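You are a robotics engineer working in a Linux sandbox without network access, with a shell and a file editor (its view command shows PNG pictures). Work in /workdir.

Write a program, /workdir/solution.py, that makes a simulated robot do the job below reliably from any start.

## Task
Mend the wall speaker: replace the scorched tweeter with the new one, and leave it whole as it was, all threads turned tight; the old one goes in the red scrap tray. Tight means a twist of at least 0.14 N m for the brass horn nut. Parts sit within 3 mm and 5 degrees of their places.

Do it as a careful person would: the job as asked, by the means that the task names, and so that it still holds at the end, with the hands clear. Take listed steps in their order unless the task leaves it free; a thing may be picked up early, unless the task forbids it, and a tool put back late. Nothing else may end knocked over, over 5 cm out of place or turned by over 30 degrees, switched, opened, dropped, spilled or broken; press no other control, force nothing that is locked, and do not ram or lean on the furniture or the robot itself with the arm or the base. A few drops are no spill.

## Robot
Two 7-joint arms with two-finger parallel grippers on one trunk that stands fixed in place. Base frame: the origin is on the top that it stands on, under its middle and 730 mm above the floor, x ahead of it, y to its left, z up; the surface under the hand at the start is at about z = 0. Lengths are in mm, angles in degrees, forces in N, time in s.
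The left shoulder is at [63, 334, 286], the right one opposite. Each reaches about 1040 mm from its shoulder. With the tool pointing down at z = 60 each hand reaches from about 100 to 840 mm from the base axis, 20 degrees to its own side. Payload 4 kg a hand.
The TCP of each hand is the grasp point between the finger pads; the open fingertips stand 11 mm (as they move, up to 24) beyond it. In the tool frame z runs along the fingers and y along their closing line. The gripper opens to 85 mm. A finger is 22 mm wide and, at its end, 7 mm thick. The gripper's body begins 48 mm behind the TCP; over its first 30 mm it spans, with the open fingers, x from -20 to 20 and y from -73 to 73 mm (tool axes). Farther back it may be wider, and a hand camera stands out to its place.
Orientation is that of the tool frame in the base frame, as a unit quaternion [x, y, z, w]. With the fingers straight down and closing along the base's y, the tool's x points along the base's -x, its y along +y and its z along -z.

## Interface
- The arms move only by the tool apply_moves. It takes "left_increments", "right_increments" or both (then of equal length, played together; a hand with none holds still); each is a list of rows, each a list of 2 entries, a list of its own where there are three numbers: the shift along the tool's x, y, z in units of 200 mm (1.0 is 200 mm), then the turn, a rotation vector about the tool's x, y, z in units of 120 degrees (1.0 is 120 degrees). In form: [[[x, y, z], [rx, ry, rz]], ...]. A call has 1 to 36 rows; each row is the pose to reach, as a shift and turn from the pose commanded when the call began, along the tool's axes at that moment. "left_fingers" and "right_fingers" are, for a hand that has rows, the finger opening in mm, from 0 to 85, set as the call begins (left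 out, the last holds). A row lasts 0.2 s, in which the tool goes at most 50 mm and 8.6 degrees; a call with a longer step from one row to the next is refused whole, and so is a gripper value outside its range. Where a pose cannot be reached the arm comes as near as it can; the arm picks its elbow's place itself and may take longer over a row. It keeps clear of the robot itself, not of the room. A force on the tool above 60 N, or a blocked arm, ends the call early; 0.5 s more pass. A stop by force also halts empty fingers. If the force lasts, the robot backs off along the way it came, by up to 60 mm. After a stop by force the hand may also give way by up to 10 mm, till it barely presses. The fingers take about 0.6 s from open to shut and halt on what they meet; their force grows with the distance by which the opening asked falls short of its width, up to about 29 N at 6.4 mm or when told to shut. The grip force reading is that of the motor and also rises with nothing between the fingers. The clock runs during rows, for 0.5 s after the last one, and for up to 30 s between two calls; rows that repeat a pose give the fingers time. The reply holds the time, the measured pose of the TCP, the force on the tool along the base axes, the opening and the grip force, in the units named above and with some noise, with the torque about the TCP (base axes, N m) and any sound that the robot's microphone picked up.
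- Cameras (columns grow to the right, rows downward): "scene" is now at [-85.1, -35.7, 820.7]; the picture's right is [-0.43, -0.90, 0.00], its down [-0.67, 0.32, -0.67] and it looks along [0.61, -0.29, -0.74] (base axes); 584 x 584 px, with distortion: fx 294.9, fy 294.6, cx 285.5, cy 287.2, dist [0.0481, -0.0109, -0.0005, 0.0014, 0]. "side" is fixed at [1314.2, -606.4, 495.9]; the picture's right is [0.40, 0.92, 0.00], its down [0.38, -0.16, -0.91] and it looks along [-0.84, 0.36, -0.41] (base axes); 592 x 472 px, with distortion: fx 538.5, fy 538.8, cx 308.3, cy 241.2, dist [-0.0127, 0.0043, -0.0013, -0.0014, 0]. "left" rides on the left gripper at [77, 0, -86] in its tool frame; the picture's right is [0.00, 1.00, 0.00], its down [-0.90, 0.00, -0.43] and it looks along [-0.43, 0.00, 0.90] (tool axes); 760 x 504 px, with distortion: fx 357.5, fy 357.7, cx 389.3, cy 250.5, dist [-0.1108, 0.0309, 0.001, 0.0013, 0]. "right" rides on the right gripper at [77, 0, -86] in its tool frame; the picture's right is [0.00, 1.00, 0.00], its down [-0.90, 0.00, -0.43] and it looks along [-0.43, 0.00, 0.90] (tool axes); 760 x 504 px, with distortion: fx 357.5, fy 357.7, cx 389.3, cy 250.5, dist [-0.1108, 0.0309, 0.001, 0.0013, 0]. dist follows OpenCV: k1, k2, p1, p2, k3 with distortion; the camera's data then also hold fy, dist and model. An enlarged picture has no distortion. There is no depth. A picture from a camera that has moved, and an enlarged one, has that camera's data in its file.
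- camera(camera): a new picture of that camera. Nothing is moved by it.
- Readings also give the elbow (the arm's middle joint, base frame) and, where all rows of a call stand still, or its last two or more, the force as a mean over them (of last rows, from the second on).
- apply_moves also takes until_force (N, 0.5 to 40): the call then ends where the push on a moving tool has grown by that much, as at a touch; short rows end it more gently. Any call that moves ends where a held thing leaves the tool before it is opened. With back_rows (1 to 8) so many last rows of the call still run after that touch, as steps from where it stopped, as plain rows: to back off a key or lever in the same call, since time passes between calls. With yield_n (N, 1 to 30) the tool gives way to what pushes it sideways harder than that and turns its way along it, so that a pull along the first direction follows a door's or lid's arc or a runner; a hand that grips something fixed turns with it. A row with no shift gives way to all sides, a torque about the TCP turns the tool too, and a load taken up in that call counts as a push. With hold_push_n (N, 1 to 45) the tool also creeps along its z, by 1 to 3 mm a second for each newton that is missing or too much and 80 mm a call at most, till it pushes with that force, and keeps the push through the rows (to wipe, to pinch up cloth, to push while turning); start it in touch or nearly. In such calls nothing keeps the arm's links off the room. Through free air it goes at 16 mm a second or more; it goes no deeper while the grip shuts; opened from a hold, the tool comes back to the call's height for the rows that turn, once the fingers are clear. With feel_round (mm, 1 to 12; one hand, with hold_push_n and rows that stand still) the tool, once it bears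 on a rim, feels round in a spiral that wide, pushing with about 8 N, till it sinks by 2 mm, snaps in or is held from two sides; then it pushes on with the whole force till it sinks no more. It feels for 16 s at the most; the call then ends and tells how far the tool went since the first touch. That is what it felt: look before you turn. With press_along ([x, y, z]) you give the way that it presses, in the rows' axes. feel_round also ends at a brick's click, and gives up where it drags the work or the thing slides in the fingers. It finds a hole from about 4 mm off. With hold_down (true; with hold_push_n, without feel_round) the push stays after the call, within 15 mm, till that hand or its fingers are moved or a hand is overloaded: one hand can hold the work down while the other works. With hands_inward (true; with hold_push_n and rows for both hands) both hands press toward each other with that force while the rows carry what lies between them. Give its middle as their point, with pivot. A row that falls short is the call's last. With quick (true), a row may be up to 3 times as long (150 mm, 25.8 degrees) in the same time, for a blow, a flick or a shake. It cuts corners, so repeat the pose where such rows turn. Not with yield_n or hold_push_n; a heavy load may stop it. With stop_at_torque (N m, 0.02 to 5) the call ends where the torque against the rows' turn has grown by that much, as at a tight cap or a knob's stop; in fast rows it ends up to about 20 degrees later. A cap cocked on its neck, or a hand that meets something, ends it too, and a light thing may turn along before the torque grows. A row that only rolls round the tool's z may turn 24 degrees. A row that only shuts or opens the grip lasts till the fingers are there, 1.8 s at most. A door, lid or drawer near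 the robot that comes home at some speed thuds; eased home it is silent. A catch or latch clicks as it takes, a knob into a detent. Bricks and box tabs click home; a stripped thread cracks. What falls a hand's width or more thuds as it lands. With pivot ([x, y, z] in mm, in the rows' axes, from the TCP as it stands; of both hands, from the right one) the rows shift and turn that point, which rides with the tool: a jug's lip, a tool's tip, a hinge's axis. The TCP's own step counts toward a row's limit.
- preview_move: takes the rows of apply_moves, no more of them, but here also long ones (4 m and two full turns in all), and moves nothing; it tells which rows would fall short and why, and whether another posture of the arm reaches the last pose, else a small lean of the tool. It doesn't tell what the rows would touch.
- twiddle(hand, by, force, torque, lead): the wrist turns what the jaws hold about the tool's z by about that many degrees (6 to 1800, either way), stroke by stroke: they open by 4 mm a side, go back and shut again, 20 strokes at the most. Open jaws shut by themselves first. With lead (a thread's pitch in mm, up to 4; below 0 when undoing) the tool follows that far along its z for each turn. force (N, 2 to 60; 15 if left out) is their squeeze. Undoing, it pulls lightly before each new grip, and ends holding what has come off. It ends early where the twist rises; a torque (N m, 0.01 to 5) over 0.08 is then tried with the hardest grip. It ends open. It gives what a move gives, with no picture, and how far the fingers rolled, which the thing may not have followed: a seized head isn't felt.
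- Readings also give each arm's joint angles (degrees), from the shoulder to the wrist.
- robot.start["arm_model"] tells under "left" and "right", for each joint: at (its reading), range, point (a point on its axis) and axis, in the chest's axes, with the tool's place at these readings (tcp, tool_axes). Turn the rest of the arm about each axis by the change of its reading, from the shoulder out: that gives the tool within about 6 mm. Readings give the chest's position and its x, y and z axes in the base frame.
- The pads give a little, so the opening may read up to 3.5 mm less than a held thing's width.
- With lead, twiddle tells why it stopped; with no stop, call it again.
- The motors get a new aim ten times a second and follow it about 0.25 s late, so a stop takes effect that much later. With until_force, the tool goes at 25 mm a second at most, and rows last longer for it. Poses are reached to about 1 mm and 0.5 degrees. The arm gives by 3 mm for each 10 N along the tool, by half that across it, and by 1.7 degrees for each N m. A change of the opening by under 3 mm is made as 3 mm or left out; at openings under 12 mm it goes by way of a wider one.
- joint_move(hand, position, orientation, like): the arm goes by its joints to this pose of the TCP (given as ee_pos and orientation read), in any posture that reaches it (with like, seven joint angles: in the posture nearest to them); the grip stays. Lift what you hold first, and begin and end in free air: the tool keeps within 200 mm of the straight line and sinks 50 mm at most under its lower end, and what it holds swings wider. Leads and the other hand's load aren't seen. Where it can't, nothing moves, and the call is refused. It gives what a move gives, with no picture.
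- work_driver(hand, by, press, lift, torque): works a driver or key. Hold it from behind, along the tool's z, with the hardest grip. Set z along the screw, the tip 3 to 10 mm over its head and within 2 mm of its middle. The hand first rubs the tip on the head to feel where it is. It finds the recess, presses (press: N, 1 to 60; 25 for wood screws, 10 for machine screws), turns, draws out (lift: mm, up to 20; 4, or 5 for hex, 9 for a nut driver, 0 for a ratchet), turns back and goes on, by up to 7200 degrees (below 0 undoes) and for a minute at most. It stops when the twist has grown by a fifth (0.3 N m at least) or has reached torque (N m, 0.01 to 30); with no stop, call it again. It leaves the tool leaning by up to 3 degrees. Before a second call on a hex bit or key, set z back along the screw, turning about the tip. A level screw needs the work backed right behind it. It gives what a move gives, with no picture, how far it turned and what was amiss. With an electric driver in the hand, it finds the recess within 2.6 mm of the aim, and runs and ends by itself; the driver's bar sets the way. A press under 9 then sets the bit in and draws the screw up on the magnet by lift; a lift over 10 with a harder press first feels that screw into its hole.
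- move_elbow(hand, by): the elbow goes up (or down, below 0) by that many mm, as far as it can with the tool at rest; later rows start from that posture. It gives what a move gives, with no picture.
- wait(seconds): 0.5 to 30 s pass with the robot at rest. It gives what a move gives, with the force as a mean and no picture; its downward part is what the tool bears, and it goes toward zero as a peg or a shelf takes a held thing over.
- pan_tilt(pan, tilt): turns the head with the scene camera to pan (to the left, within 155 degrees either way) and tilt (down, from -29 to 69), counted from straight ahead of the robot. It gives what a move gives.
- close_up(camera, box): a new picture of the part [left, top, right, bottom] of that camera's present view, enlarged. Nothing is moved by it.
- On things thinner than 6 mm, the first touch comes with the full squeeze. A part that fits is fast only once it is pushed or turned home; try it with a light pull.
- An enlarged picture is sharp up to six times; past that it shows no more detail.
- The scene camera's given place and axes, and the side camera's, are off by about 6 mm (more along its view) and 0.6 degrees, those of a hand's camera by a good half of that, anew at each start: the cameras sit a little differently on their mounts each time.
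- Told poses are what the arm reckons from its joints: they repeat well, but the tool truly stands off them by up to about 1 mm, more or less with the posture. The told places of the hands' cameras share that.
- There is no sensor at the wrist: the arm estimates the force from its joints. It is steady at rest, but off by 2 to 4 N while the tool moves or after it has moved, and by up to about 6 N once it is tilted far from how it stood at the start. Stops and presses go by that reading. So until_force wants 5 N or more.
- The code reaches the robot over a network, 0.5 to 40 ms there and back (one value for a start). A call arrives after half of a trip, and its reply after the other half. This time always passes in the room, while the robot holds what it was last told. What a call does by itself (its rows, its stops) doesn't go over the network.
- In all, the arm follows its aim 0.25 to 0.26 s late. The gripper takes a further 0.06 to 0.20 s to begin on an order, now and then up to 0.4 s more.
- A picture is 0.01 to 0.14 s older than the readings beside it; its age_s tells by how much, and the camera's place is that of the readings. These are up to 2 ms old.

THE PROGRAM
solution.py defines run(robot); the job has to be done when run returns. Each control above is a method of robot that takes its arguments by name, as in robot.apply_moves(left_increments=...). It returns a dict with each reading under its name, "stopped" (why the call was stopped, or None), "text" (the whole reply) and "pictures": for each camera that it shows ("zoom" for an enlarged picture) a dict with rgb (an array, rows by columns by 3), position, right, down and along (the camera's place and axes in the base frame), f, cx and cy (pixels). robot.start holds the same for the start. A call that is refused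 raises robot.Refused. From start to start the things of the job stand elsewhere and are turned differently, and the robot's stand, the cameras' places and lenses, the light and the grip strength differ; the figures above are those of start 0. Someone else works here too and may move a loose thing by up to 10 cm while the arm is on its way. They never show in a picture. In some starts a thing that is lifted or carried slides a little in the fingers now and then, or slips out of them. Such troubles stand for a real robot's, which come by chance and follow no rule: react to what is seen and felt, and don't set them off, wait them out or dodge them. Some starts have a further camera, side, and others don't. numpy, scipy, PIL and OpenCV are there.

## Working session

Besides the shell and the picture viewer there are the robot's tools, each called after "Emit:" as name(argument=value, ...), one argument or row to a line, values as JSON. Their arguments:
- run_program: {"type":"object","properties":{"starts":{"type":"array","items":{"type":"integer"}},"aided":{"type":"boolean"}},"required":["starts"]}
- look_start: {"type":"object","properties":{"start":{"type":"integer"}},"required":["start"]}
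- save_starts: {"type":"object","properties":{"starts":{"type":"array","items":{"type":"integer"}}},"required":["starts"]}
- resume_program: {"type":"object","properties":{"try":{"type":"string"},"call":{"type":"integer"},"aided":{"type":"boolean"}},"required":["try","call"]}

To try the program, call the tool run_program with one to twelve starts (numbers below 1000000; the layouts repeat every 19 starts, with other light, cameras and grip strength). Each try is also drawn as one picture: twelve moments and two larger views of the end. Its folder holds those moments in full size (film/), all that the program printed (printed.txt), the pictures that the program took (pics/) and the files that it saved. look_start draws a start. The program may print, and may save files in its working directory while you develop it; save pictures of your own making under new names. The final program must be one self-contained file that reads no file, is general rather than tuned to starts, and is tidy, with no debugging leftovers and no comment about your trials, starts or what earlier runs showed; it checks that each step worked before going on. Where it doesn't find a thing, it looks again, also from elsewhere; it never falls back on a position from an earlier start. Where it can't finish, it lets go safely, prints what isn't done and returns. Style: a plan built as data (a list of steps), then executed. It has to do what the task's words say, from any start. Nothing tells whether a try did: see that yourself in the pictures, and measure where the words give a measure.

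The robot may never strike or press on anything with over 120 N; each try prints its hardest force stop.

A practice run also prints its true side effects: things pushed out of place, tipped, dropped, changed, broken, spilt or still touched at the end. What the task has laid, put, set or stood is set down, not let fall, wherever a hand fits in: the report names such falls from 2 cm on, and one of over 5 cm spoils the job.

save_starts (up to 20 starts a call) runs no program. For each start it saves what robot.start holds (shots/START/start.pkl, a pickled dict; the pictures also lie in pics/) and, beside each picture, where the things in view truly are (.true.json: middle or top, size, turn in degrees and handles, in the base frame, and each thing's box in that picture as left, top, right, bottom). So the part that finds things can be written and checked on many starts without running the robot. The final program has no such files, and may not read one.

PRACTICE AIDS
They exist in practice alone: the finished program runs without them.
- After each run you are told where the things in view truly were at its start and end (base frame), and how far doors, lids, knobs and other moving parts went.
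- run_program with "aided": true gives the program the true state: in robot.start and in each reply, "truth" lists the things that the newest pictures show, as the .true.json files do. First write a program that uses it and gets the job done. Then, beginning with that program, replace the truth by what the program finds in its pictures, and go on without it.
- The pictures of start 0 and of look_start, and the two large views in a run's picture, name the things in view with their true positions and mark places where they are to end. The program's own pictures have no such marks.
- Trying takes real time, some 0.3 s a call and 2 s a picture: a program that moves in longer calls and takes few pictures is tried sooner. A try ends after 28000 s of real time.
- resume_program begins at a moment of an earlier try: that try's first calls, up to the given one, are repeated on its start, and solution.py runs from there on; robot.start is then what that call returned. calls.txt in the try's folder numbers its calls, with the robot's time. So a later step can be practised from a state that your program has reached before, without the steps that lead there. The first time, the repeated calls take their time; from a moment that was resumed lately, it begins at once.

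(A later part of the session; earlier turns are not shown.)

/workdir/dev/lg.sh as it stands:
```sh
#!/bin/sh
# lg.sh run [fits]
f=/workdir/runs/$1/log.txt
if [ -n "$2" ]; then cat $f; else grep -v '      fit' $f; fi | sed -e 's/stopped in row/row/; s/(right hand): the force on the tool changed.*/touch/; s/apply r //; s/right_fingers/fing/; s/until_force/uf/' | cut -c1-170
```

Emit:
run_program(
  starts=[188,189,190,191,192,193,194,195,196,197,198,199],
)

```text
start 188: the program ran to its end; ended at 1476 s after 445 calls; force stops 0; side effects: none; picture: runs/049_start188/film.png
truly, at the start (base frame, mm): new tweeter middle [912.0, -542.0, 29.0], turned 126.0 degrees; tweeter spacer ring middle [650.0, -442.0, 88.0], turned 135.0 degrees; horn plate middle [650.0, -442.0, 90.0], turned 135.0 degrees; brass horn nut middle [684.0, -408.0, 110.0], turned 135.0 degrees; brass horn nut middle [616.0, -476.0, 110.0], turned 135.0 degrees; tweeter guard middle [650.0, -442.0, 98.0], turned 135.0 degrees; scorched tweeter middle [650.0, -442.0, 73.0], turned 135.0 degrees; horn scrap top [443.0, -306.0, 14.0], turned 135.0 degrees; speaker leaflet middle [501.0, -630.0, 173.0], turned 135.0 degrees; red scrap tray middle [443.0, -306.0, 25.0], turned 135.0 degrees; repair work board middle [617.0, -515.0, 20.0], turned 135.0 degrees
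truly, at the end (base frame, mm): new tweeter middle [649.0, -441.0, 73.0], turned 171.0 degrees; tweeter spacer ring middle [649.0, -442.0, 88.0], turned 120.0 degrees; horn plate middle [649.0, -442.0, 90.0], turned 135.0 degrees; brass horn nut middle [683.0, -408.0, 110.0], turned 80.0 degrees; brass horn nut middle [615.0, -476.0, 110.0], turned 43.0 degrees; tweeter guard middle [649.0, -442.0, 98.0], turned 135.0 degrees; scorched tweeter middle [446.0, -304.0, 33.0], turned 135.0 degrees; horn scrap top [444.0, -306.0, 14.0], turned 135.0 degrees; wall speaker middle [697.0, -490.0, 61.0], turned 135.0 degrees; speaker leaflet middle [501.0, -630.0, 173.0], turned 135.0 degrees; repair work board middle [617.0, -515.0, 20.0], turned 135.0 degrees; red scrap tray middle [444.0, -306.0, 25.0], turned 135.0 degrees; clip microphone box middle [479.0, 448.0, 16.0], turned 49.0 degrees; direct box middle [409.0, 505.0, 18.0], turned 42.0 degrees
practice drop guard [-0.1 0.4 95.0 y-0.0 t0.0 0.0]
lay aside guard: practice drop
practice drop second nut [123.4 44.3 32.1 y-0.1 t0.0 0.3]
lay aside second nut: practice drop
practice drop second nut [0.0 48.0 124.3 y-0.1 t0.1 -0.0]
screw on second nut: practice drop
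The speaker is mended.
real s 1086

start 189: the program ran to its end; ended at 1812 s after 568 calls; force stops 0; side effects: none; picture: runs/049_start189/film.png
truly, at the start (base frame, mm): new tweeter middle [823.0, -671.0, 29.0], turned 153.0 degrees; tweeter spacer ring middle [615.0, -406.0, 88.0], turned 135.0 degrees; horn plate middle [615.0, -406.0, 90.0], turned 135.0 degrees; brass horn nut middle [649.0, -372.0, 110.0], turned 135.0 degrees; brass horn nut middle [581.0, -440.0, 110.0], turned 135.0 degrees; tweeter guard middle [615.0, -406.0, 98.0], turned 135.0 degrees; scorched tweeter middle [615.0, -406.0, 73.0], turned 135.0 degrees; horn scrap top [408.0, -271.0, 14.0], turned 135.0 degrees; speaker leaflet middle [466.0, -595.0, 173.0], turned 135.0 degrees; repair work board middle [581.0, -479.0, 20.0], turned 135.0 degrees; red scrap tray middle [408.0, -271.0, 25.0], turned 135.0 degrees; wall speaker middle [663.0, -454.0, 61.0], turned 135.0 degrees
truly, at the end (base frame, mm): new tweeter middle [614.0, -407.0, 73.0], turned -146.0 degrees; tweeter spacer ring middle [615.0, -406.0, 88.0], turned 105.0 degrees; horn plate middle [615.0, -407.0, 90.0], turned 135.0 degrees; brass horn nut middle [648.0, -372.0, 110.0], turned 117.0 degrees; brass horn nut middle [580.0, -440.0, 110.0], turned -46.0 degrees; tweeter guard middle [614.0, -406.0, 98.0], turned 135.0 degrees; scorched tweeter middle [424.0, -255.0, 37.0], turned 135.0 degrees; horn scrap top [408.0, -271.0, 14.0], turned 135.0 degrees; wall speaker middle [662.0, -454.0, 61.0], turned 135.0 degrees; speaker leaflet middle [466.0, -595.0, 173.0], turned 135.0 degrees; repair work board middle [581.0, -479.0, 20.0], turned 135.0 degrees; red scrap tray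 middle [408.0, -271.0, 25.0], turned 135.0 degrees; clip microphone box middle [444.0, 484.0, 16.0], turned 49.0 degrees
practice drop guard [270.0 -88.0 144.3 y0.1 t-0.1 0.0]
lay aside guard: practice drop
practice drop first nut [0.7 -47.7 131.7 y109.7 t0.1 -0.0]
lay aside first nut: practice drop
practice drop second nut [1.2 49.2 132.1 y118.9 t-0.1 -0.0]
lay aside second nut: practice drop
screw on second nut: the part has slipped from the fingers
The speaker is mended.
real s 1381

start 190: the program ran to its end; ended at 1684 s after 537 calls; force stops 0; side effects: horn guard on the floor; picture: runs/049_start190/film.png
truly, at the start (base frame, mm): new tweeter middle [801.0, -387.0, 29.0], turned 81.0 degrees; tweeter spacer ring middle [615.0, -406.0, 88.0], turned 135.0 degrees; horn plate middle [615.0, -406.0, 90.0], turned 135.0 degrees; brass horn nut middle [649.0, -372.0, 110.0], turned 135.0 degrees; brass horn nut middle [581.0, -440.0, 110.0], turned 135.0 degrees; tweeter guard middle [615.0, -406.0, 98.0], turned 135.0 degrees; scorched tweeter middle [615.0, -406.0, 73.0], turned 135.0 degrees; horn scrap top [408.0, -271.0, 14.0], turned 135.0 degrees; speaker leaflet middle [466.0, -595.0, 173.0], turned 135.0 degrees; repair work board middle [581.0, -479.0, 20.0], turned 135.0 degrees; red scrap tray middle [408.0, -271.0, 25.0], turned 135.0 degrees; wall speaker middle [663.0, -454.0, 61.0], turned 135.0 degrees
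truly, at the end (base frame, mm): new tweeter middle [614.0, -407.0, 73.0], turned 95.0 degrees; tweeter spacer ring middle [614.0, -406.0, 88.0], turned 144.0 degrees; horn plate middle [614.0, -407.0, 90.0], turned 136.0 degrees; brass horn nut middle [648.0, -373.0, 110.0], turned -43.0 degrees; brass horn nut middle [580.0, -441.0, 110.0], turned -20.0 degrees; tweeter guard middle [441.0, 91.0, -703.0], turned -70.0 degrees; scorched tweeter middle [412.0, -267.0, 33.0], turned 134.0 degrees; horn scrap top [408.0, -271.0, 14.0], turned 135.0 degrees; clip microphone box middle [444.0, 484.0, 16.0], turned 49.0 degrees
practice drop guard [144.0 -47.0 145.0 y-0.0 t-0.1 -0.0]
lay aside guard: practice drop
practice drop first nut [-0.3 -47.3 123.7 y-0.0 t-0.0 -0.1]
screw on first nut: practice drop
practice drop second nut [118.7 69.6 95.6 y45.0 t-0.2 -0.1]
screw on second nut: practice drop
fit part guard: the part has slipped from the fingers
fit part guard: the hand did not arrive: out of reach
fit part guard: the hand did not arrive: out of reach
fit part guard: the hand did not arrive: out of reach
fit part guard: the hand did not arrive: stopped in row 4 (right hand): the arm was blocked (hand on the other arm); the commanded pose is now the measured one
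Not done: fit part guard; withdraw
real s 1261

start 191: the program ran to its end; ended at 2831 s after 747 calls; force stops 0; side effects: none; picture: runs/049_start191/film.png
truly, at the start (base frame, mm): new tweeter middle [897.0, -623.0, 29.0], turned -169.0 degrees; tweeter spacer ring middle [614.0, -407.0, 88.0], turned 135.0 degrees; horn plate middle [614.0, -407.0, 90.0], turned 135.0 degrees; brass horn nut middle [648.0, -373.0, 110.0], turned 135.0 degrees; brass horn nut middle [581.0, -441.0, 110.0], turned 135.0 degrees; tweeter guard middle [614.0, -407.0, 98.0], turned 135.0 degrees; scorched tweeter middle [614.0, -407.0, 73.0], turned 135.0 degrees; horn scrap top [408.0, -271.0, 14.0], turned 135.0 degrees; speaker leaflet middle [465.0, -595.0, 173.0], turned 135.0 degrees; repair work board middle [581.0, -479.0, 20.0], turned 135.0 degrees; red scrap tray middle [408.0, -271.0, 25.0], turned 135.0 degrees; wall speaker middle [663.0, -455.0, 61.0], turned 135.0 degrees
truly, at the end (base frame, mm): new tweeter middle [616.0, -408.0, 81.0], turned -115.0 degrees; tweeter spacer ring middle [671.0, -259.0, 16.0], turned 165.0 degrees; horn plate middle [581.0, -210.0, 30.0], turned 135.0 degrees; brass horn nut middle [697.0, -324.0, 22.0], turned 92.0 degrees; brass horn nut middle [489.0, -357.0, 22.0], turned 36.0 degrees; tweeter guard middle [472.0, -144.0, 37.0], turned 136.0 degrees; scorched tweeter middle [410.0, -270.0, 33.0], turned 135.0 degrees; horn scrap top [408.0, -271.0, 14.0], turned 135.0 degrees; wall speaker middle [662.0, -455.0, 61.0], turned 135.0 degrees; speaker leaflet middle [466.0, -595.0, 173.0], turned 135.0 degrees; repair work board middle [581.0, -479.0, 20.0], turned 135.0 degrees; red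 scrap tray middle [408.0, -271.0, 25.0], turned 135.0 degrees; clip microphone box middle [444.0, 484.0, 16.0], turned 49.0 degrees
practice drop guard [217.2 -69.7 144.4 y-0.1 t0.0 -0.0]
lay aside guard: practice drop
practice drop new tweeter [-38.2 -6.7 91.3 y-6.7 t-0.1 -0.1]
fit part new tweeter: practice drop
fit part new tweeter: the new tweeter is not to be seen
fit part new tweeter: the new tweeter is not to be seen
fit part new tweeter: the new tweeter is not to be seen
fit part new tweeter: the new tweeter is not to be seen
Not done: fit part new tweeter; fit part spacer ring; fit part horn plate; screw on first nut; screw on second nut; fit part guard; withdraw
real s 3075

start 192: the program ran to its end; ended at 1870 s after 574 calls; force stops 0; side effects: none; picture: runs/049_start192/film.png
truly, at the start (base frame, mm): new tweeter middle [909.0, -658.0, 29.0], turned 5.0 degrees; tweeter spacer ring middle [614.0, -407.0, 88.0], turned 135.0 degrees; horn plate middle [614.0, -407.0, 90.0], turned 135.0 degrees; brass horn nut middle [648.0, -373.0, 110.0], turned 135.0 degrees; brass horn nut middle [581.0, -441.0, 110.0], turned 135.0 degrees; tweeter guard middle [614.0, -407.0, 98.0], turned 135.0 degrees; scorched tweeter middle [614.0, -407.0, 73.0], turned 135.0 degrees; horn scrap top [408.0, -271.0, 14.0], turned 135.0 degrees; speaker leaflet middle [465.0, -595.0, 173.0], turned 135.0 degrees; repair work board middle [581.0, -479.0, 20.0], turned 135.0 degrees; red scrap tray middle [408.0, -271.0, 25.0], turned 135.0 degrees; wall speaker middle [663.0, -455.0, 61.0], turned 135.0 degrees
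truly, at the end (base frame, mm): new tweeter middle [614.0, -407.0, 73.0], turned -32.0 degrees; tweeter spacer ring middle [614.0, -407.0, 88.0], turned 116.0 degrees; horn plate middle [614.0, -407.0, 90.0], turned 135.0 degrees; brass horn nut middle [648.0, -373.0, 110.0], turned 25.0 degrees; brass horn nut middle [580.0, -441.0, 110.0], turned 19.0 degrees; tweeter guard middle [614.0, -407.0, 98.0], turned 135.0 degrees; scorched tweeter middle [407.0, -272.0, 33.0], turned 134.0 degrees; horn scrap top [408.0, -271.0, 14.0], turned 135.0 degrees; wall speaker middle [662.0, -455.0, 61.0], turned 135.0 degrees; speaker leaflet middle [465.0, -595.0, 173.0], turned 135.0 degrees; repair work board middle [581.0, -479.0, 20.0], turned 135.0 degrees; red scrap tray middle [408.0, -271.0, 25.0], turned 135.0 degrees; clip microphone box middle [444.0, 484.0, 16.0], turned 49.0 degrees
practice drop new tweeter [-251.5 -20.3 93.5 y-39.1 t-0.0 0.0]
fit part new tweeter: practice drop
fit part new tweeter: the part has slipped from the fingers
practice drop guard [306.0 -100.2 127.2 y-0.0 t-0.0 -0.1]
fit part guard: practice drop
The speaker is mended.
real s 1571

start 193: the program ran to its end; ended at 1302 s after 377 calls; force stops 0; side effects: none; picture: runs/049_start193/film.png
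truly, at the start (base frame, mm): new tweeter middle [764.0, -603.0, 29.0], turned 23.0 degrees; tweeter spacer ring middle [614.0, -407.0, 88.0], turned 135.0 degrees; horn plate middle [614.0, -407.0, 90.0], turned 135.0 degrees; brass horn nut middle [648.0, -373.0, 110.0], turned 135.0 degrees; brass horn nut middle [581.0, -441.0, 110.0], turned 135.0 degrees; tweeter guard middle [614.0, -407.0, 98.0], turned 135.0 degrees; scorched tweeter middle [614.0, -407.0, 73.0], turned 135.0 degrees; horn scrap top [408.0, -271.0, 14.0], turned 135.0 degrees; speaker leaflet middle [465.0, -595.0, 173.0], turned 135.0 degrees; red scrap tray middle [408.0, -271.0, 25.0], turned 135.0 degrees; repair work board middle [581.0, -479.0, 20.0], turned 135.0 degrees; wall speaker middle [663.0, -455.0, 61.0], turned 135.0 degrees
truly, at the end (base frame, mm): new tweeter middle [614.0, -407.0, 73.0], turned 98.0 degrees; tweeter spacer ring middle [614.0, -406.0, 88.0], turned 112.0 degrees; horn plate middle [614.0, -406.0, 90.0], turned 135.0 degrees; brass horn nut middle [647.0, -373.0, 110.0], turned 76.0 degrees; brass horn nut middle [580.0, -441.0, 110.0], turned 91.0 degrees; tweeter guard middle [614.0, -407.0, 98.0], turned 135.0 degrees; scorched tweeter middle [411.0, -268.0, 33.0], turned 135.0 degrees; horn scrap top [408.0, -271.0, 14.0], turned 135.0 degrees; wall speaker middle [662.0, -455.0, 61.0], turned 135.0 degrees; speaker leaflet middle [466.0, -595.0, 173.0], turned 135.0 degrees; repair work board middle [581.0, -479.0, 20.0], turned 135.0 degrees; red scrap tray middle [408.0, -271.0, 25.0], turned 135.0 degrees; clip microphone box middle [444.0, 484.0, 16.0], turned 49.0 degrees
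practice drop spacer ring [73.2 -123.3 80.3 y30.0 t0.1 -0.0]
fit part spacer ring: practice drop
The speaker is mended.
real s 910

start 194: the program ran to its end; ended at 1443 s after 422 calls; force stops 0; side effects: none; picture: runs/049_start194/film.png
truly, at the start (base frame, mm): new tweeter middle [879.0, -543.0, 29.0], turned 100.0 degrees; tweeter spacer ring middle [615.0, -406.0, 88.0], turned 135.0 degrees; horn plate middle [615.0, -406.0, 90.0], turned 135.0 degrees; brass horn nut middle [649.0, -372.0, 110.0], turned 135.0 degrees; brass horn nut middle [581.0, -440.0, 110.0], turned 135.0 degrees; tweeter guard middle [615.0, -406.0, 98.0], turned 135.0 degrees; scorched tweeter middle [615.0, -406.0, 73.0], turned 135.0 degrees; horn scrap top [408.0, -271.0, 14.0], turned 135.0 degrees; red scrap tray middle [408.0, -271.0, 25.0], turned 135.0 degrees; speaker leaflet middle [466.0, -595.0, 173.0], turned 135.0 degrees; repair work board middle [581.0, -479.0, 20.0], turned 135.0 degrees
truly, at the end (base frame, mm): new tweeter middle [614.0, -407.0, 73.0], turned 145.0 degrees; tweeter spacer ring middle [614.0, -407.0, 88.0], turned 135.0 degrees; horn plate middle [614.0, -406.0, 90.0], turned 135.0 degrees; brass horn nut middle [647.0, -373.0, 110.0], turned 17.0 degrees; brass horn nut middle [580.0, -441.0, 110.0], turned 21.0 degrees; tweeter guard middle [614.0, -407.0, 98.0], turned 135.0 degrees; scorched tweeter middle [408.0, -270.0, 33.0], turned 135.0 degrees; horn scrap top [405.0, -273.0, 14.0], turned 136.0 degrees; wall speaker middle [662.0, -455.0, 61.0], turned 135.0 degrees; speaker leaflet middle [466.0, -595.0, 173.0], turned 135.0 degrees; repair work board middle [581.0, -479.0, 20.0], turned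 135.0 degrees; red scrap tray middle [405.0, -273.0, 25.0], turned 136.0 degrees; clip microphone box middle [444.0, 484.0, 16.0], turned 49.0 degrees
practice drop guard [216.2 -70.5 145.1 y0.1 t-0.0 -0.1]
lay aside guard: practice drop
practice drop first nut [-0.3 -48.3 124.7 y0.1 t0.2 0.5]
screw on first nut: practice drop
The speaker is mended.
real s 974

start 195: the simulator could not run this start; take another

start 196: the program ran to its end; ended at 2723 s after 791 calls; force stops 0; side effects: none; picture: runs/049_start196/film.png
truly, at the start (base frame, mm): new tweeter middle [926.0, -560.0, 29.0], turned 151.0 degrees; tweeter spacer ring middle [615.0, -406.0, 88.0], turned 135.0 degrees; horn plate middle [615.0, -406.0, 90.0], turned 135.0 degrees; brass horn nut middle [649.0, -372.0, 110.0], turned 135.0 degrees; brass horn nut middle [581.0, -440.0, 110.0], turned 135.0 degrees; tweeter guard middle [615.0, -406.0, 98.0], turned 135.0 degrees; scorched tweeter middle [615.0, -406.0, 73.0], turned 135.0 degrees; horn scrap top [408.0, -271.0, 14.0], turned 135.0 degrees; speaker leaflet middle [466.0, -595.0, 173.0], turned 135.0 degrees; repair work board middle [581.0, -479.0, 20.0], turned 135.0 degrees; wall speaker middle [663.0, -454.0, 61.0], turned 135.0 degrees; red scrap tray middle [408.0, -271.0, 25.0], turned 135.0 degrees
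truly, at the end (base frame, mm): new tweeter middle [534.0, -168.0, 35.0], turned -133.0 degrees; tweeter spacer ring middle [636.0, -258.0, 16.0], turned 135.0 degrees; horn plate middle [475.0, -112.0, 30.0], turned 135.0 degrees; brass horn nut middle [698.0, -323.0, 22.0], turned 93.0 degrees; brass horn nut middle [474.0, -226.0, 20.0], turned 135.0 degrees; tweeter guard middle [525.0, -308.0, 47.0], turned 136.0 degrees; scorched tweeter middle [410.0, -269.0, 33.0], turned 135.0 degrees; horn scrap top [408.0, -271.0, 14.0], turned 135.0 degrees; red scrap tray middle [408.0, -271.0, 25.0], turned 135.0 degrees; wall speaker middle [663.0, -454.0, 61.0], turned 135.0 degrees; speaker leaflet middle [466.0, -595.0, 173.0], turned 135.0 degrees; repair work board middle [581.0, -479.0, 20.0], turned 135.0 degrees; clip microphone box middle [444.0, 484.0, 16.0], turned 49.0 degrees
practice drop guard [306.8 -100.3 50.5 y0.1 t-0.1 -0.1]
lay aside guard: practice drop
practice drop second nut [68.4 -14.4 134.3 y0.2 t0.2 0.0]
lay aside second nut: practice drop
practice drop new tweeter [-329.2 -108.6 57.6 y-60.1 t-0.1 -0.1]
fit part new tweeter: practice drop
fit part new tweeter: the hand does not get round the new tweeter
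fit part new tweeter: the new tweeter is not to be seen
fit part new tweeter: the fingers have missed the new tweeter
fit part new tweeter: the hand does not get round the new tweeter
Not done: fit part new tweeter; fit part spacer ring; fit part horn plate; screw on first nut; screw on second nut; fit part guard; withdraw
real s 2869

start 197: the program ran to its end; ended at 1442 s after 443 calls; force stops 0; side effects: none; picture: runs/049_start197/film.png
truly, at the start (base frame, mm): new tweeter middle [926.0, -564.0, 29.0], turned 63.0 degrees; tweeter spacer ring middle [614.0, -407.0, 88.0], turned 135.0 degrees; horn plate middle [614.0, -407.0, 90.0], turned 135.0 degrees; brass horn nut middle [648.0, -373.0, 110.0], turned 135.0 degrees; brass horn nut middle [581.0, -441.0, 110.0], turned 135.0 degrees; tweeter guard middle [614.0, -407.0, 98.0], turned 135.0 degrees; scorched tweeter middle [614.0, -407.0, 73.0], turned 135.0 degrees; horn scrap top [408.0, -271.0, 14.0], turned 135.0 degrees; speaker leaflet middle [465.0, -595.0, 173.0], turned 135.0 degrees; repair work board middle [581.0, -479.0, 20.0], turned 135.0 degrees; red scrap tray middle [408.0, -271.0, 25.0], turned 135.0 degrees
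truly, at the end (base frame, mm): new tweeter middle [614.0, -406.0, 73.0], turned 108.0 degrees; tweeter spacer ring middle [615.0, -406.0, 88.0], turned 105.0 degrees; horn plate middle [614.0, -405.0, 90.0], turned 135.0 degrees; brass horn nut middle [648.0, -372.0, 110.0], turned 80.0 degrees; brass horn nut middle [580.0, -440.0, 110.0], turned 13.0 degrees; tweeter guard middle [614.0, -406.0, 98.0], turned 135.0 degrees; scorched tweeter middle [411.0, -268.0, 33.0], turned 135.0 degrees; horn scrap top [408.0, -271.0, 14.0], turned 135.0 degrees; wall speaker middle [662.0, -454.0, 61.0], turned 135.0 degrees; speaker leaflet middle [466.0, -595.0, 173.0], turned 135.0 degrees; repair work board middle [581.0, -479.0, 20.0], turned 135.0 degrees; red scrap tray middle [408.0, -271.0, 25.0], turned 135.0 degrees; clip microphone box middle [444.0, 484.0, 16.0], turned 49.0 degrees
practice drop guard [234.6 -74.6 145.3 y-0.0 t-0.1 0.1]
lay aside guard: practice drop
practice drop first nut [0.0 -101.0 133.2 y0.4 t-0.4 0.2]
lay aside first nut: practice drop
practice drop horn plate [253.2 -97.5 130.9 y-0.1 t-0.1 0.1]
lay aside horn plate: practice drop
The speaker is mended.
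real s 1129

start 198: the program ran to its end; ended at 1588 s after 499 calls; force stops 0; side effects: none; picture: runs/049_start198/film.png
truly, at the start (base frame, mm): new tweeter middle [780.0, -658.0, 29.0], turned 15.0 degrees; tweeter spacer ring middle [615.0, -406.0, 88.0], turned 135.0 degrees; horn plate middle [615.0, -406.0, 90.0], turned 135.0 degrees; brass horn nut middle [649.0, -372.0, 110.0], turned 135.0 degrees; brass horn nut middle [581.0, -440.0, 110.0], turned 135.0 degrees; tweeter guard middle [615.0, -406.0, 98.0], turned 135.0 degrees; scorched tweeter middle [615.0, -406.0, 73.0], turned 135.0 degrees; horn scrap top [408.0, -271.0, 14.0], turned 135.0 degrees; speaker leaflet middle [466.0, -595.0, 173.0], turned 135.0 degrees; repair work board middle [581.0, -479.0, 20.0], turned 135.0 degrees; wall speaker middle [663.0, -454.0, 61.0], turned 135.0 degrees; red scrap tray middle [408.0, -271.0, 25.0], turned 135.0 degrees
truly, at the end (base frame, mm): new tweeter middle [615.0, -407.0, 73.0], turned -30.0 degrees; tweeter spacer ring middle [615.0, -406.0, 88.0], turned 67.0 degrees; horn plate middle [615.0, -407.0, 90.0], turned 135.0 degrees; brass horn nut middle [648.0, -372.0, 110.0], turned 67.0 degrees; brass horn nut middle [580.0, -440.0, 110.0], turned 66.0 degrees; tweeter guard middle [614.0, -406.0, 98.0], turned 135.0 degrees; scorched tweeter middle [411.0, -268.0, 33.0], turned 135.0 degrees; horn scrap top [408.0, -271.0, 14.0], turned 135.0 degrees; wall speaker middle [662.0, -454.0, 61.0], turned 135.0 degrees; speaker leaflet middle [466.0, -595.0, 173.0], turned 135.0 degrees; repair work board middle [581.0, -479.0, 20.0], turned 135.0 degrees; red scrap tray middle [408.0, -271.0, 25.0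], turned 135.0 degrees; clip microphone box middle [444.0, 484.0, 16.0], turned 49.0 degrees
practice drop spacer ring [74.5 -123.2 49.8 y-0.0 t-0.3 -0.1]
lay aside spacer ring: practice drop
practice drop new tweeter [-216.8 43.4 93.4 y-33.1 t0.1 0.1]
fit part new tweeter: practice drop
practice drop horn plate [199.1 -117.7 38.4 y0.1 t0.0 0.0]
fit part horn plate: practice drop
The speaker is mended.
real s 1314

start 199: the program ran to its end; ended at 1606 s after 515 calls; force stops 0; side effects: none; picture: runs/049_start199/film.png
truly, at the start (base frame, mm): new tweeter middle [834.0, -658.0, 29.0], turned -59.0 degrees; tweeter spacer ring middle [615.0, -406.0, 88.0], turned 135.0 degrees; horn plate middle [615.0, -406.0, 90.0], turned 135.0 degrees; brass horn nut middle [649.0, -372.0, 110.0], turned 135.0 degrees; brass horn nut middle [581.0, -440.0, 110.0], turned 135.0 degrees; tweeter guard middle [615.0, -406.0, 98.0], turned 135.0 degrees; scorched tweeter middle [615.0, -406.0, 73.0], turned 135.0 degrees; horn scrap top [408.0, -271.0, 14.0], turned 135.0 degrees; speaker leaflet middle [466.0, -595.0, 173.0], turned 135.0 degrees; repair work board middle [581.0, -479.0, 20.0], turned 135.0 degrees; red scrap tray middle [408.0, -271.0, 25.0], turned 135.0 degrees
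truly, at the end (base frame, mm): new tweeter middle [613.0, -407.0, 73.0], turned 38.0 degrees; tweeter spacer ring middle [613.0, -407.0, 88.0], turned 135.0 degrees; horn plate middle [614.0, -407.0, 90.0], turned 135.0 degrees; brass horn nut middle [647.0, -372.0, 110.0], turned 78.0 degrees; brass horn nut middle [579.0, -441.0, 110.0], turned 90.0 degrees; tweeter guard middle [613.0, -407.0, 98.0], turned -45.0 degrees; scorched tweeter middle [411.0, -268.0, 33.0], turned 135.0 degrees; horn scrap top [408.0, -271.0, 14.0], turned 135.0 degrees; wall speaker middle [661.0, -454.0, 61.0], turned 135.0 degrees; speaker leaflet middle [466.0, -595.0, 173.0], turned 135.0 degrees; repair work board middle [581.0, -479.0, 20.0], turned 135.0 degrees; red scrap tray middle [408.0, -271.0, 25.0], turned 135.0 degrees; clip microphone box middle [444.0, 484.0, 16.0], turned 49.0 degrees
practice drop guard [35.5 -11.0 144.8 y0.1 t-0.0 0.0]
lay aside guard: practice drop
practice drop new tweeter [-332.5 23.6 40.6 y-60.0 t0.0 0.1]
fit part new tweeter: practice drop
practice drop horn plate [98.2 -119.1 88.3 y-0.1 t0.1 0.0]
fit part horn plate: practice drop
screw on first nut: the part has slipped from the fingers
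The speaker is mended.
real s 1348
```

```bash
cd /workdir; sh dev/lg.sh 049_start190 | awk '/=== step 13/{c++} c>=1' | cut -c1-150 | grep -v PIC | head -100
```

```text
=== step 13 call 488
> fit_part guard
> approach guard
> best_grasp guard
      pinch 1 [183.0 -119.9 53.0 y89.1 t-30.9 0.2] 33 cpu 0.1
  c489 t1579 [0.3 47.6 210.6 y-90.1 t-0.0 0.1] o31.2 F [-0.1, 1.0, -0.2] q3 0 q5 0 q7 57   
  c490 t1588 joint r [183.4 -68.9 210.1 y89.1 t-30.9 0.1] o31.2 F [1.4, -0.1, 1.9] q3 2 q5 -44 q7 -98   
  c491 t1589 [183.1 -68.5 139.0 y89.1 t-30.9 0.1] o33.8 F [1.1, 0.5, 1.3] q3 -8 q5 -58 q7 -81 {'fing': 33.0}  
  c493 t1591 [183.6 -102.6 80.2 y89.1 t-30.8 0.3] o33.8 F [0.9, 1.0, 0.9] q3 -19 q5 -70 q7 -68   
  c495 t1592 [183.4 -102.9 77.9 y89.1 t-30.8 0.2] o33.8 F [1.2, 0.6, 1.5] q3 -20 q5 -70 q7 -67   
  c496 t1596 [183.6 -118.8 53.4 y89.5 t-30.8 0.2] o33.8 F [0.9, -0.1, 0.9] q3 -28 q5 -73 q7 -62 {'uf': 6}  
> close_on guard
  c498 t1597 [183.3 -118.7 52.9 y89.6 t-30.8 0.1] o9.9 F [0.9, 0.3, 1.3] q3 -28 q5 -73 q7 -62 {'fing': 0.0}  
     grip [-21.15  71.1   28.34] lean 60.2 seen [-20.56  71.19  29.73]
  c500 t1599 [183.2 -118.8 65.2 y89.7 t-30.9 0.1] o9.9 F [0.7, 0.2, 0.9] q3 -21 q5 -72 q7 -65 {'uf': 25}  
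> stand_up guard
> lay_aside guard
> free_spot guard
      [108.7 -30.4 10.0 y-180.0 t0.0 -0.0] tool [123.0 -101.1 43.4 y178.8 t60.2 -0.8] cpu 7.6
> put
  c501 t1610 [183.8 -118.5 365.3 y89.5 t-30.8 0.2] o0.0 F [0.9, 0.1, 0.0] q3 14 q5 -28 q7 -125  STOP row 17 (right hand): the held thing left the tool
!  put Trouble('the part has slipped from the fingers')
!  lay_aside Trouble('the part has slipped from the fingers')
!  stand_up Trouble('the part has slipped from the fingers')
!  fit_part Trouble('the part has slipped from the fingers')
> recover guard
  c502 t1612 wait r [183.7 -118.5 365.1 y89.5 t-30.8 0.2] o0.0 F [0.9, 0.0, 0.0] q3 14 q5 -28 q7 -125 {'seconds': 1}  heard: thud, thud
> let_go
  c503 t1613 [183.7 -118.5 365.0 y89.5 t-30.8 0.2] o14.1 F [0.9, 0.1, 0.0] q3 14 q5 -28 q7 -125 {'fing': 14.0}  
  c504 t1614 [183.8 -103.0 391.2 y89.5 t-30.8 0.1] o14.1 F [1.1, -0.3, 1.3] q3 15 q5 -27 q7 -126   
  c505 t1616 [183.8 -80.1 429.3 y89.5 t-30.8 0.2] o14.1 F [2.6, -0.4, 0.2] q3 15 q5 -26 q7 -127   
  c506 t1626 joint r [-0.2 -0.1 289.7 y-90.3 t0.0 -0.1] o14.1 F [0.2, 0.8, 0.0] q3 -1 q5 0 q7 52   
  c507 t1627 [-0.2 -0.1 289.6 y-89.9 t0.2 -0.1] o85.1 F [0.4, 0.9, 0.7] q3 -1 q5 0 q7 53 {'fing': 85.0}  
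=== step 13 call 508
> fit_part guard
> approach guard
> search guard
  c509 t1630 [184.6 -113.9 249.7 y-89.8 t0.0 -0.1] o85.1 F [0.5, 1.3, -0.9] q3 -4 q5 2 q7 29 {'fing': 85.0}  
  c511 t1631 [324.5 -113.9 250.5 y-89.8 t0.2 -0.1] o85.1 F [-0.3, 0.4, 0.9] q3 -6 q5 2 q7 13 {'fing': 85.0}  
  c513 t1640 [362.1 -230.8 235.1 y-89.8 t0.0 -0.1] o85.1 F [0.2, 1.5, 0.1] q3 -4 q5 2 q7 7 {'fing': 85.0}  
  c515 t1642 [497.2 -230.6 234.5 y-91.1 t0.0 -1.9] o85.1 F [6.0, -4.1, -0.7] q3 -5 q5 1 q7 -7 {'fing': 85.0}  
  c517 t1650 [426.3 -232.5 235.6 y-88.9 t0.1 1.8] o85.1 F [0.6, 1.3, -0.3] q3 -4 q5 4 q7 0 {'fing': 85.0}  
!  search Trouble('the hand did not arrive: out of reach')
!  approach Trouble('the hand did not arrive: out of reach')
!  fit_part Trouble('the hand did not arrive: out of reach')
> recover guard
  c518 t1652 wait r [426.3 -232.4 235.7 y-88.9 t0.1 1.8] o85.1 F [0.6, 1.4, -0.2] q3 -4 q5 4 q7 0 {'seconds': 1}  
> let_go
  c519 t1653 [426.7 -233.1 265.8 y-88.9 t0.1 1.8] o85.1 F [-0.1, 0.5, -0.1] q3 -4 q5 4 q7 0   
  c520 t1654 [428.2 -232.6 310.8 y-88.9 t0.1 1.8] o85.1 F [0.9, 1.2, -1.4] q3 -4 q5 4 q7 0   
  c521 t1658 [-0.1 0.6 291.1 y-90.0 t-0.3 0.1] o85.1 F [0.3, 1.3, 1.1] q3 0 q5 0 q7 52 {'fing': 85.0}  
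=== step 13 call 522
> fit_part guard
> approach guard
> search guard
  c523 t1660 [184.1 -114.5 250.4 y-90.0 t-0.3 0.1] o85.1 F [-0.2, 1.0, 0.5] q3 -3 q5 2 q7 28 {'fing': 85.0}  
  c525 t1662 [324.5 -114.5 250.9 y-90.0 t-0.3 0.1] o85.1 F [0.8, 1.7, 0.2] q3 -6 q5 2 q7 13 {'fing': 85.0}  
  c527 t1672 [417.5 -232.1 240.0 y-90.0 t-0.3 0.1] o85.1 F [0.1, 1.1, -0.4] q3 -4 q5 3 q7 1 {'fing': 85.0}  
  c529 t1673 [505.7 -232.8 238.0 y-92.4 t-0.5 -2.9] o85.1 F [10.3, -11.2, -2.6] q3 -5 q5 0 q7 -8 {'fing': 85.0}  
!  search Trouble('the hand did not arrive: out of reach')
!  approach Trouble('the hand did not arrive: out of reach')
!  fit_part Trouble('the hand did not arrive: out of reach')
> recover guard
  c530 t1674 wait r [506.4 -232.9 237.9 y-92.5 t-0.4 -3.4] o85.1 F [10.0, -11.0, -2.5] q3 -6 q5 0 q7 -8 {'seconds': 1}  
> let_go
  c531 t1676 [504.1 -228.2 254.1 y-92.7 t-2.8 -2.6] o85.1 F [10.4, -14.1, -21.6] q3 -5 q5 0 q7 -8   
!  let_go Trouble('the hand did not arrive: out of reach')
!  recover Trouble('the hand did not arrive: out of reach')
> recover guard
  c532 t1677 wait r [504.3 -228.4 254.1 y-92.8 t-2.9 -2.6] o85.1 F [10.3, -14.2, -21.3] q3 -5 q5 0 q7 -8 {'seconds': 1}  
> let_go
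  c533 t1679 [505.5 -227.6 258.3 y-93.2 t-4.8 -3.4] o85.1 F [0.7, 1.5, -0.9] q3 -6 q5 0 q7 -8  STOP row 4 (right hand): the arm was blocked (hand on t
!  let_go Trouble('the hand did not arrive: row 4 (right hand): the arm was blocked (hand on the other arm); the commanded pose is now the measured on
!  recover Trouble('the hand did not arrive: row 4 (right hand): the arm was blocked (hand on the other arm); the commanded pose is now the measured o
  c534 t1680 wait r [504.0 -227.9 260.2 y-93.0 t-4.5 -2.5] o85.1 F [0.0, 1.4, -0.4] q3 -5 q5 0 q7 -8 {'seconds': 1}  stops so far: 1
> let_go
  c535 t1682 [501.9 -230.7 290.8 y-93.2 t-4.9 -3.0] o85.1 F [3.0, 0.9, -0.7] q3 -5 q5 0 q7 -9   stops so far: 1
  c536 t1683 [500.6 -233.0 335.2 y-92.9 t-4.4 -2.6] o85.1 F [-0.4, 0.7, -0.7] q3 -5 q5 0 q7 -8   stops so far: 1
  c537 t1684 [500.3 -232.9 334.9 y-93.0 t-4.6 -2.5] o85.1 F [-0.4, 0.7, -0.7] q3 -5 q5 0 q7 -8   stops so far: 1
```

View /workdir/runs/049_start190/film.png

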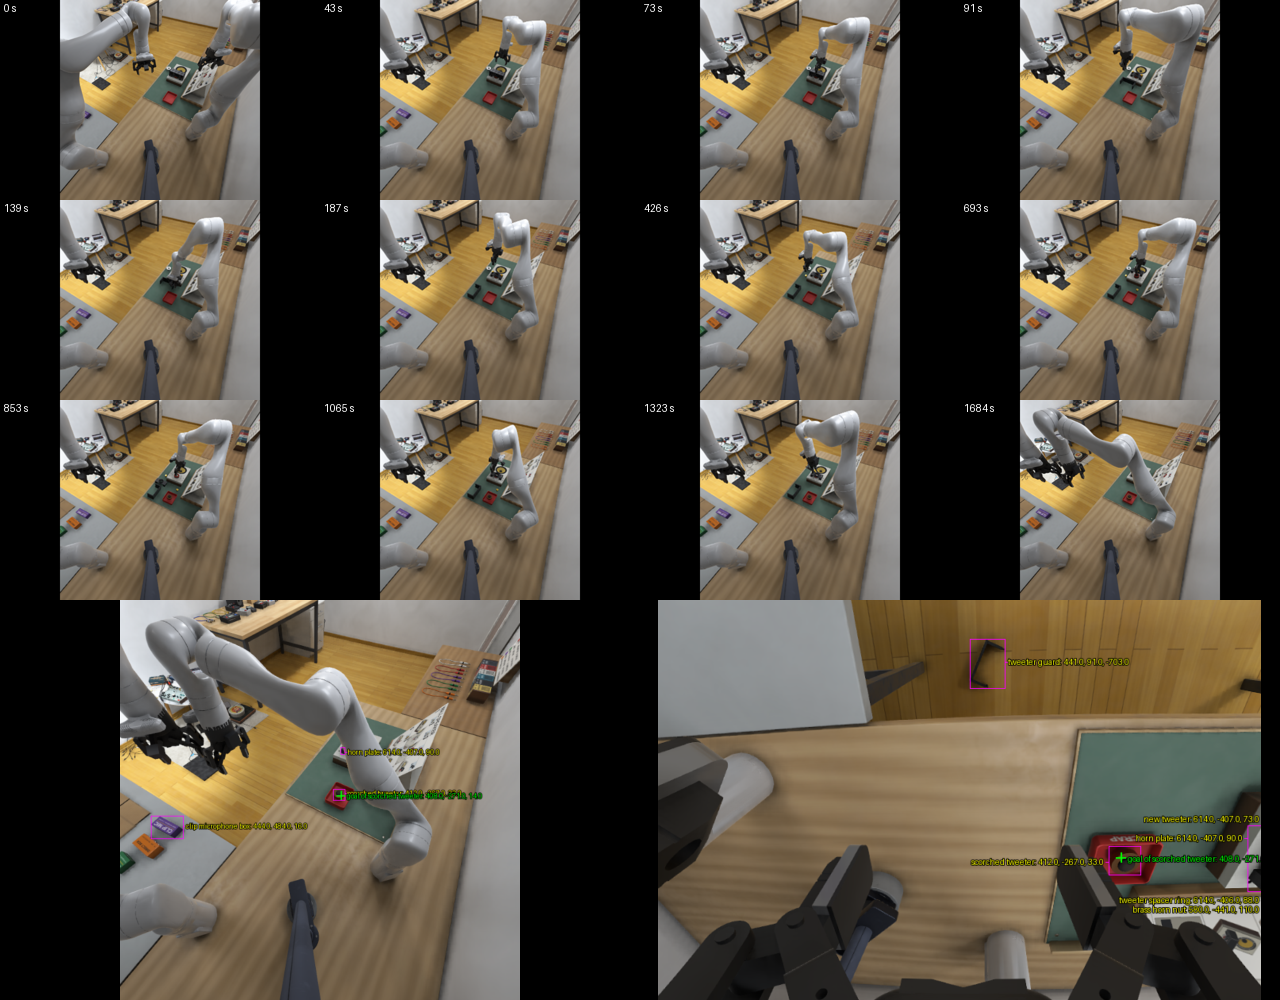

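```bash
cd /workdir; sh dev/lg.sh 049_start191 | awk '/PRACTICE DROP new/{c++} c>=1' | cut -c1-130 | head -50; ls runs/049_start191 | tr '\n' ' '; cat dev/one.py; cat dev/sw.py | head -40
```

```text
## PRACTICE DROP new tweeter [-38.2 -6.7 91.3 y-6.7 t-0.1 -0.1]
  c239 t779 [0.4 4.9 129.0 y-89.6 t35.3 0.5] o59.6 F [2.0, 0.7, 1.7] q3 -44 q5 -2 q7 71 {'fing': 59.0}  
  c240 t781 [1.3 5.5 127.6 y-89.7 t35.5 0.6] o0.0 F [2.3, 0.4, 0.0] q3 -44 q5 -2 q7 71 {'fing': 0.0}  
!  insert Trouble('practice drop')
!  fit_part Trouble('practice drop')
> recover new tweeter
  c241 t782 wait r [1.2 5.5 127.6 y-89.7 t35.5 0.6] o0.0 F [2.3, 0.4, 0.1] q3 -44 q5 -2 q7 71 {'seconds': 1}  
> let_go
  c242 t783 [1.3 5.5 127.6 y-89.7 t35.5 0.6] o14.1 F [2.3, 0.3, 0.0] q3 -44 q5 -2 q7 71 {'fing': 14.0}  
  c243 t785 [0.8 23.2 152.6 y-89.7 t35.5 0.7] o14.1 F [2.1, 1.0, 0.0] q3 -46 q5 -3 q7 71   
  c244 t786 [1.5 49.0 189.1 y-89.7 t35.5 0.6] o14.1 F [1.0, 1.0, 0.2] q3 -49 q5 -4 q7 72   
  c245 t787 [1.9 48.5 211.0 y-89.7 t35.5 0.6] o14.1 F [2.6, 1.4, -1.5] q3 -50 q5 -5 q7 72   
  c246 t790 joint r [0.1 0.0 290.3 y-89.8 t-0.0 0.1] o14.1 F [0.4, -0.8, 0.0] q3 0 q5 0 q7 52   
  c247 t792 [0.2 0.1 290.2 y-89.8 t-0.1 -0.0] o85.3 F [0.3, -0.9, -0.1] q3 0 q5 0 q7 52 {'fing': 85.0}  
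  c248 PIC 61 zoom 1.0
=== step 8 call 248
> fit_part new tweeter
> approach new tweeter
> search new tweeter
  c249 t793 [-68.5 -1.4 250.0 y-89.8 t-0.1 -0.0] o85.3 F [0.3, 0.5, -0.6] q3 0 q5 0 q7 56 {'fing': 85.0}  
  c250 PIC 62 zoom 1.0
  c251 t795 [71.7 -0.7 250.0 y-89.8 t-0.0 0.1] o85.3 F [0.3, 0.0, -0.4] q3 -1 q5 1 q7 47 {'fing': 85.0}  
  c252 PIC 63 zoom 1.0
  c253 t798 [-71.4 0.4 218.0 y-89.8 t-0.1 -0.0] o85.3 F [-0.6, 0.1, -0.7] q3 0 q5 0 q7 56 {'fing': 85.0}  
  c254 PIC 64 zoom 2.3
  c255 t799 [68.0 -0.2 218.3 y-89.8 t-0.0 0.1] o85.3 F [0.4, -0.4, 0.1] q3 -2 q5 1 q7 47 {'fing': 85.0}  
  c256 PIC 65 zoom 2.3
  c257 t826 [120.3 203.5 239.5 y-89.8 t-0.1 -0.0] o85.3 F [0.8, 1.2, 0.0] q3 0 q5 0 q7 67 {'fing': 85.0}  
  c258 PIC 66 zoom 2.3
  c259 t827 [259.7 203.7 239.3 y-89.8 t-0.0 0.1] o85.3 F [1.7, 0.5, -0.6] q3 -5 q5 0 q7 55 {'fing': 85.0}  
  c260 PIC 67 zoom 2.3
  c261 t851 [-71.5 0.3 217.5 y-89.8 t-0.1 -0.0] o85.3 F [0.2, 0.1, -1.4] q3 -2 q5 2 q7 56 {'fing': 85.0}  
  c262 PIC 68 zoom 2.3
  c263 t853 [68.2 -0.3 218.3 y-89.8 t-0.0 0.1] o85.3 F [1.1, -1.1, -0.3] q3 -4 q5 2 q7 46 {'fing': 85.0}  
  c264 PIC 69 zoom 2.3
  c265 t870 [109.9 -70.1 259.9 y-89.8 t-0.1 -0.0] o85.3 F [-0.6, -0.9, 0.1] q3 -5 q5 2 q7 37 {'fing': 85.0}  
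  c266 PIC 70 zoom 1.0
  c267 t872 [249.7 -69.5 260.5 y-89.8 t-0.0 0.1] o85.3 F [0.9, -0.6, 0.1] q3 -7 q5 3 q7 23 {'fing': 85.0}  
  c268 PIC 71 zoom 1.0
  c269 t876 [-73.3 1.7 217.0 y-89.8 t-0.1 -0.0] o85.3 F [-0.3, 0.4, -0.1] q3 -2 q5 1 q7 56 {'fing': 85.0}  
  c270 PIC 72 zoom 2.3
  c271 t878 [66.8 1.6 217.2 y-89.8 t-0.0 0.1] o85.3 F [0.0, -0.6, 0.5] q3 -3 q5 2 q7 47 {'fing': 85.0}  
  c272 PIC 73 zoom 2.3
  c273 t909 [-72.4 1.7 217.0 y-89.8 t-0.1 -0.0] o85.3 F [-0.2, 0.3, 0.5] q3 -2 q5 1 q7 56 {'fing': 85.0}  
  c274 PIC 74 zoom 2.3
  c275 t911 [67.1 1.8 217.7 y-89.8 t-0.0 0.1] o85.3 F [1.0, -0.2, -1.4] q3 -3 q5 2 q7 46 {'fing': 85.0}  
  c276 PIC 75 zoom 2.3
  c277 t943 [-62.3 -3.9 215.3 y-89.8 t-0.1 -0.0] o85.3 F [0.0, -0.2, -0.3] q3 -2 q5 2 q7 55 {'fing': 85.0}  
  c278 PIC 76 zoom 2.3
  c279 t945 [77.1 -3.3 215.5 y-89.8 t-0.1 -0.0] o85.3 F [1.0, 0.0, 0.3] q3 -4 q5 2 q7 45 {'fing': 85.0}  
calls.txt film film.png fits.pkl log.txt pics printed.txt rec_02_c37.pkl rec_08_c240.pkl rec_08_c366.pkl rec_08_c489.pkl rec_08_c620.pkl solution.py srch_02_c43.pkl srch_02_c72.pkl srch_08_c248.pkl srch_08_c371.pkl srch_08_c494.pkl srch_08_c625.pkl state_02_c22.pkl state_02_c43.pkl state_03_c82.pkl state_04_c120.pkl state_05_c152.pkl state_06_c176.pkl state_07_c197.pkl state_08_c222.pkl state_08_c248.pkl state_08_c371.pkl state_08_c494.pkl state_08_c625.pkl # one.py run name pic[:idx] ... : enlarged overlay of the logged fit (first or idx-th for that picture)
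import sys
exec(open('/workdir/dev/ov.py').read().split("if __name__")[0])
def crop(run,name,n,idx=0,W=420):
    fits,files=load(run); fs=[f for f in fits if f['pic']==n and f['name']==name]
    f=fs[idx] if idx is not None else max(fs,key=lambda f:f['support'])
    shot=Shot(pic(files[n]),f['mount'],f['balance'],f['opening']); sh=shape(name); others=[Body(shape(a),p) for a,p in f['others']]
    im=np.ascontiguousarray((255*(pic(files[n])['rgb'][:,:,::-1]/255.)**.75).astype(np.uint8))
    b=Body(sh,f['pose']); px=shot.pixels(b.points); c=px.mean(0); k=min(8,.75*W/np.ptp(px,axis=0).max())
    out=cv2.warpAffine(im,np.array([[k,0,W/2-k*c[0]],[0,k,W/2-k*c[1]]]),(W,W),flags=cv2.INTER_CUBIC)
    m=find_edges(shot,b,others,2); q=shot.pixels(carried(b.pose,sh.edges[m.keep,:3])); ok=m.found&(norm(q-m.target,axis=1)<1.5*shot.zoom)
    for x,o,te in zip((q-c)*k+W/2,ok,m.telling): cv2.circle(out,tuple(int(v) for v in x),2,((0,255,0) if o else (0,0,255)) if te else (255,200,0),-1)
    cv2.putText(out,'%s %d %.2f'%(run[-3:],n,f['support']),(5,20),0,.6,(0,255,255),2); return out
ims=[]
for a in sys.argv[1:]:
    run,name,ns=a.split(':')
    for n in ns.split(','): ims.append(crop(run,name.replace('_',' '),int(n.rstrip('b')),None if n.endswith('b') else 0))
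while len(ims)%3: ims.append(ims[0]*0)
cv2.imwrite('/workdir/pics/ov.png',np.vstack([np.hstack(ims[i:i+3]) for i in range(0,len(ims),3)]))
# free fit against slide-only fit for the held parts
import sys,re
exec(open('/workdir/dev/ov.py').read().split("if __name__")[0])
for run in sys.argv[1:]:
    fits,files=load(run); L=open(f'/workdir/runs/{run}/log.txt').read().split('\n')
    for i,l in enumerate(L):
        if l=='> check_grip' and 'fit' in L[i+2]:
            n=int(L[i+1].split()[2]); fs=[f for f in fits if f['pic']==n]
            if n not in files: continue
            f=fs[0]; sh=shape(f['name']); others=[Body(shape(a),p) for a,p in f['others']]
            shot=Shot(pic(files[n]),f['mount'],f['balance'],round(f['opening']))
            best=max(fs,key=lambda f:f['support']); out=[]
            a=best_of([fit([shot],Body(sh,shift(z=-s)@f['guess']),others,(10,1,10,0,0,0),(14,9,5,3,2,2),shot.tool) for s in (0,7,14)])
            m=carried(f['guess'],(0,0,sh.face))
            print(run[:3],run[9:],n,f['name'][:9].ljust(9),'free %.2f swing %4.1f'%(best['support'],angle_between(best['pose'][:3,2],f['guess'][:3,2])),(carried(best['pose'],(0,0,sh.face))-m).round(1),' slide %.2f'%a.support,(carried(a.pose,(0,0,sh.face))-m).round(1),flush=True)
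```

```bash
cd /workdir; python dev/one.py 049_start191:new_tweeter:64b,65b,68b,69b,72b,76b 2>&1 | tail -3; sh dev/lg.sh 049_start191 f | grep 'fit new tweeter p64' | sed 's/ d \[.*\] sup/ sup/' | sort -k12,12 -r | head -12
```

```text
    f=fs[idx] if idx is not None else max(fs,key=lambda f:f['support'])
                                      ~~~^^^^^^^^^^^^^^^^^^^^^^^^^^^^^^
ValueError: max() iterable argument is empty
      fit new tweeter p64 [-13.7 -0.7 66.3 y0.6 t-34.4 -0.5] sup 0.69 168 free 111111
      fit new tweeter p64 [-15.6 5.4 99.9 y-10.8 t52.0 10.7] sup 0.29 60 free 111111
      fit new tweeter p64 [19.3 3.7 70.9 y-114.9 t-30.2 27.2] sup 0.27 62 free 111111
      fit new tweeter p64 [-7.4 -2.4 52.2 y104.8 t-1.7 17.0] sup 0.21 70 free 111111
      fit new tweeter p64 [19.8 -17.7 97.4 y60.1 t-0.1 -88.6] sup 0.20 61 free 111111
      fit new tweeter p64 [10.1 -10.8 103.6 y-167.6 t5.8 18.6] sup 0.19 59 free 111111
      fit new tweeter p64 [-17.3 16.2 78.1 y45.1 t0.0 85.2] sup 0.19 57 free 111111
      fit new tweeter p64 [30.2 2.9 93.0 y-155.9 t-78.6 2.6] sup 0.17 56 free 111111
      fit new tweeter p64 [3.6 -3.8 124.3 y-46.4 t4.7 -11.5] sup 0.17 50 free 111111
      fit new tweeter p64 [29.9 0.6 92.8 y92.0 t20.4 -65.7] sup 0.17 54 free 111111
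      fit new tweeter p64 [19.5 3.5 113.8 y-28.4 t-58.6 19.6] sup 0.17 40 free 111111
      fit new tweeter p64 [17.0 -16.1 85.6 y-132.5 t0.0 89.8] sup 0.17 44 free 111111
```

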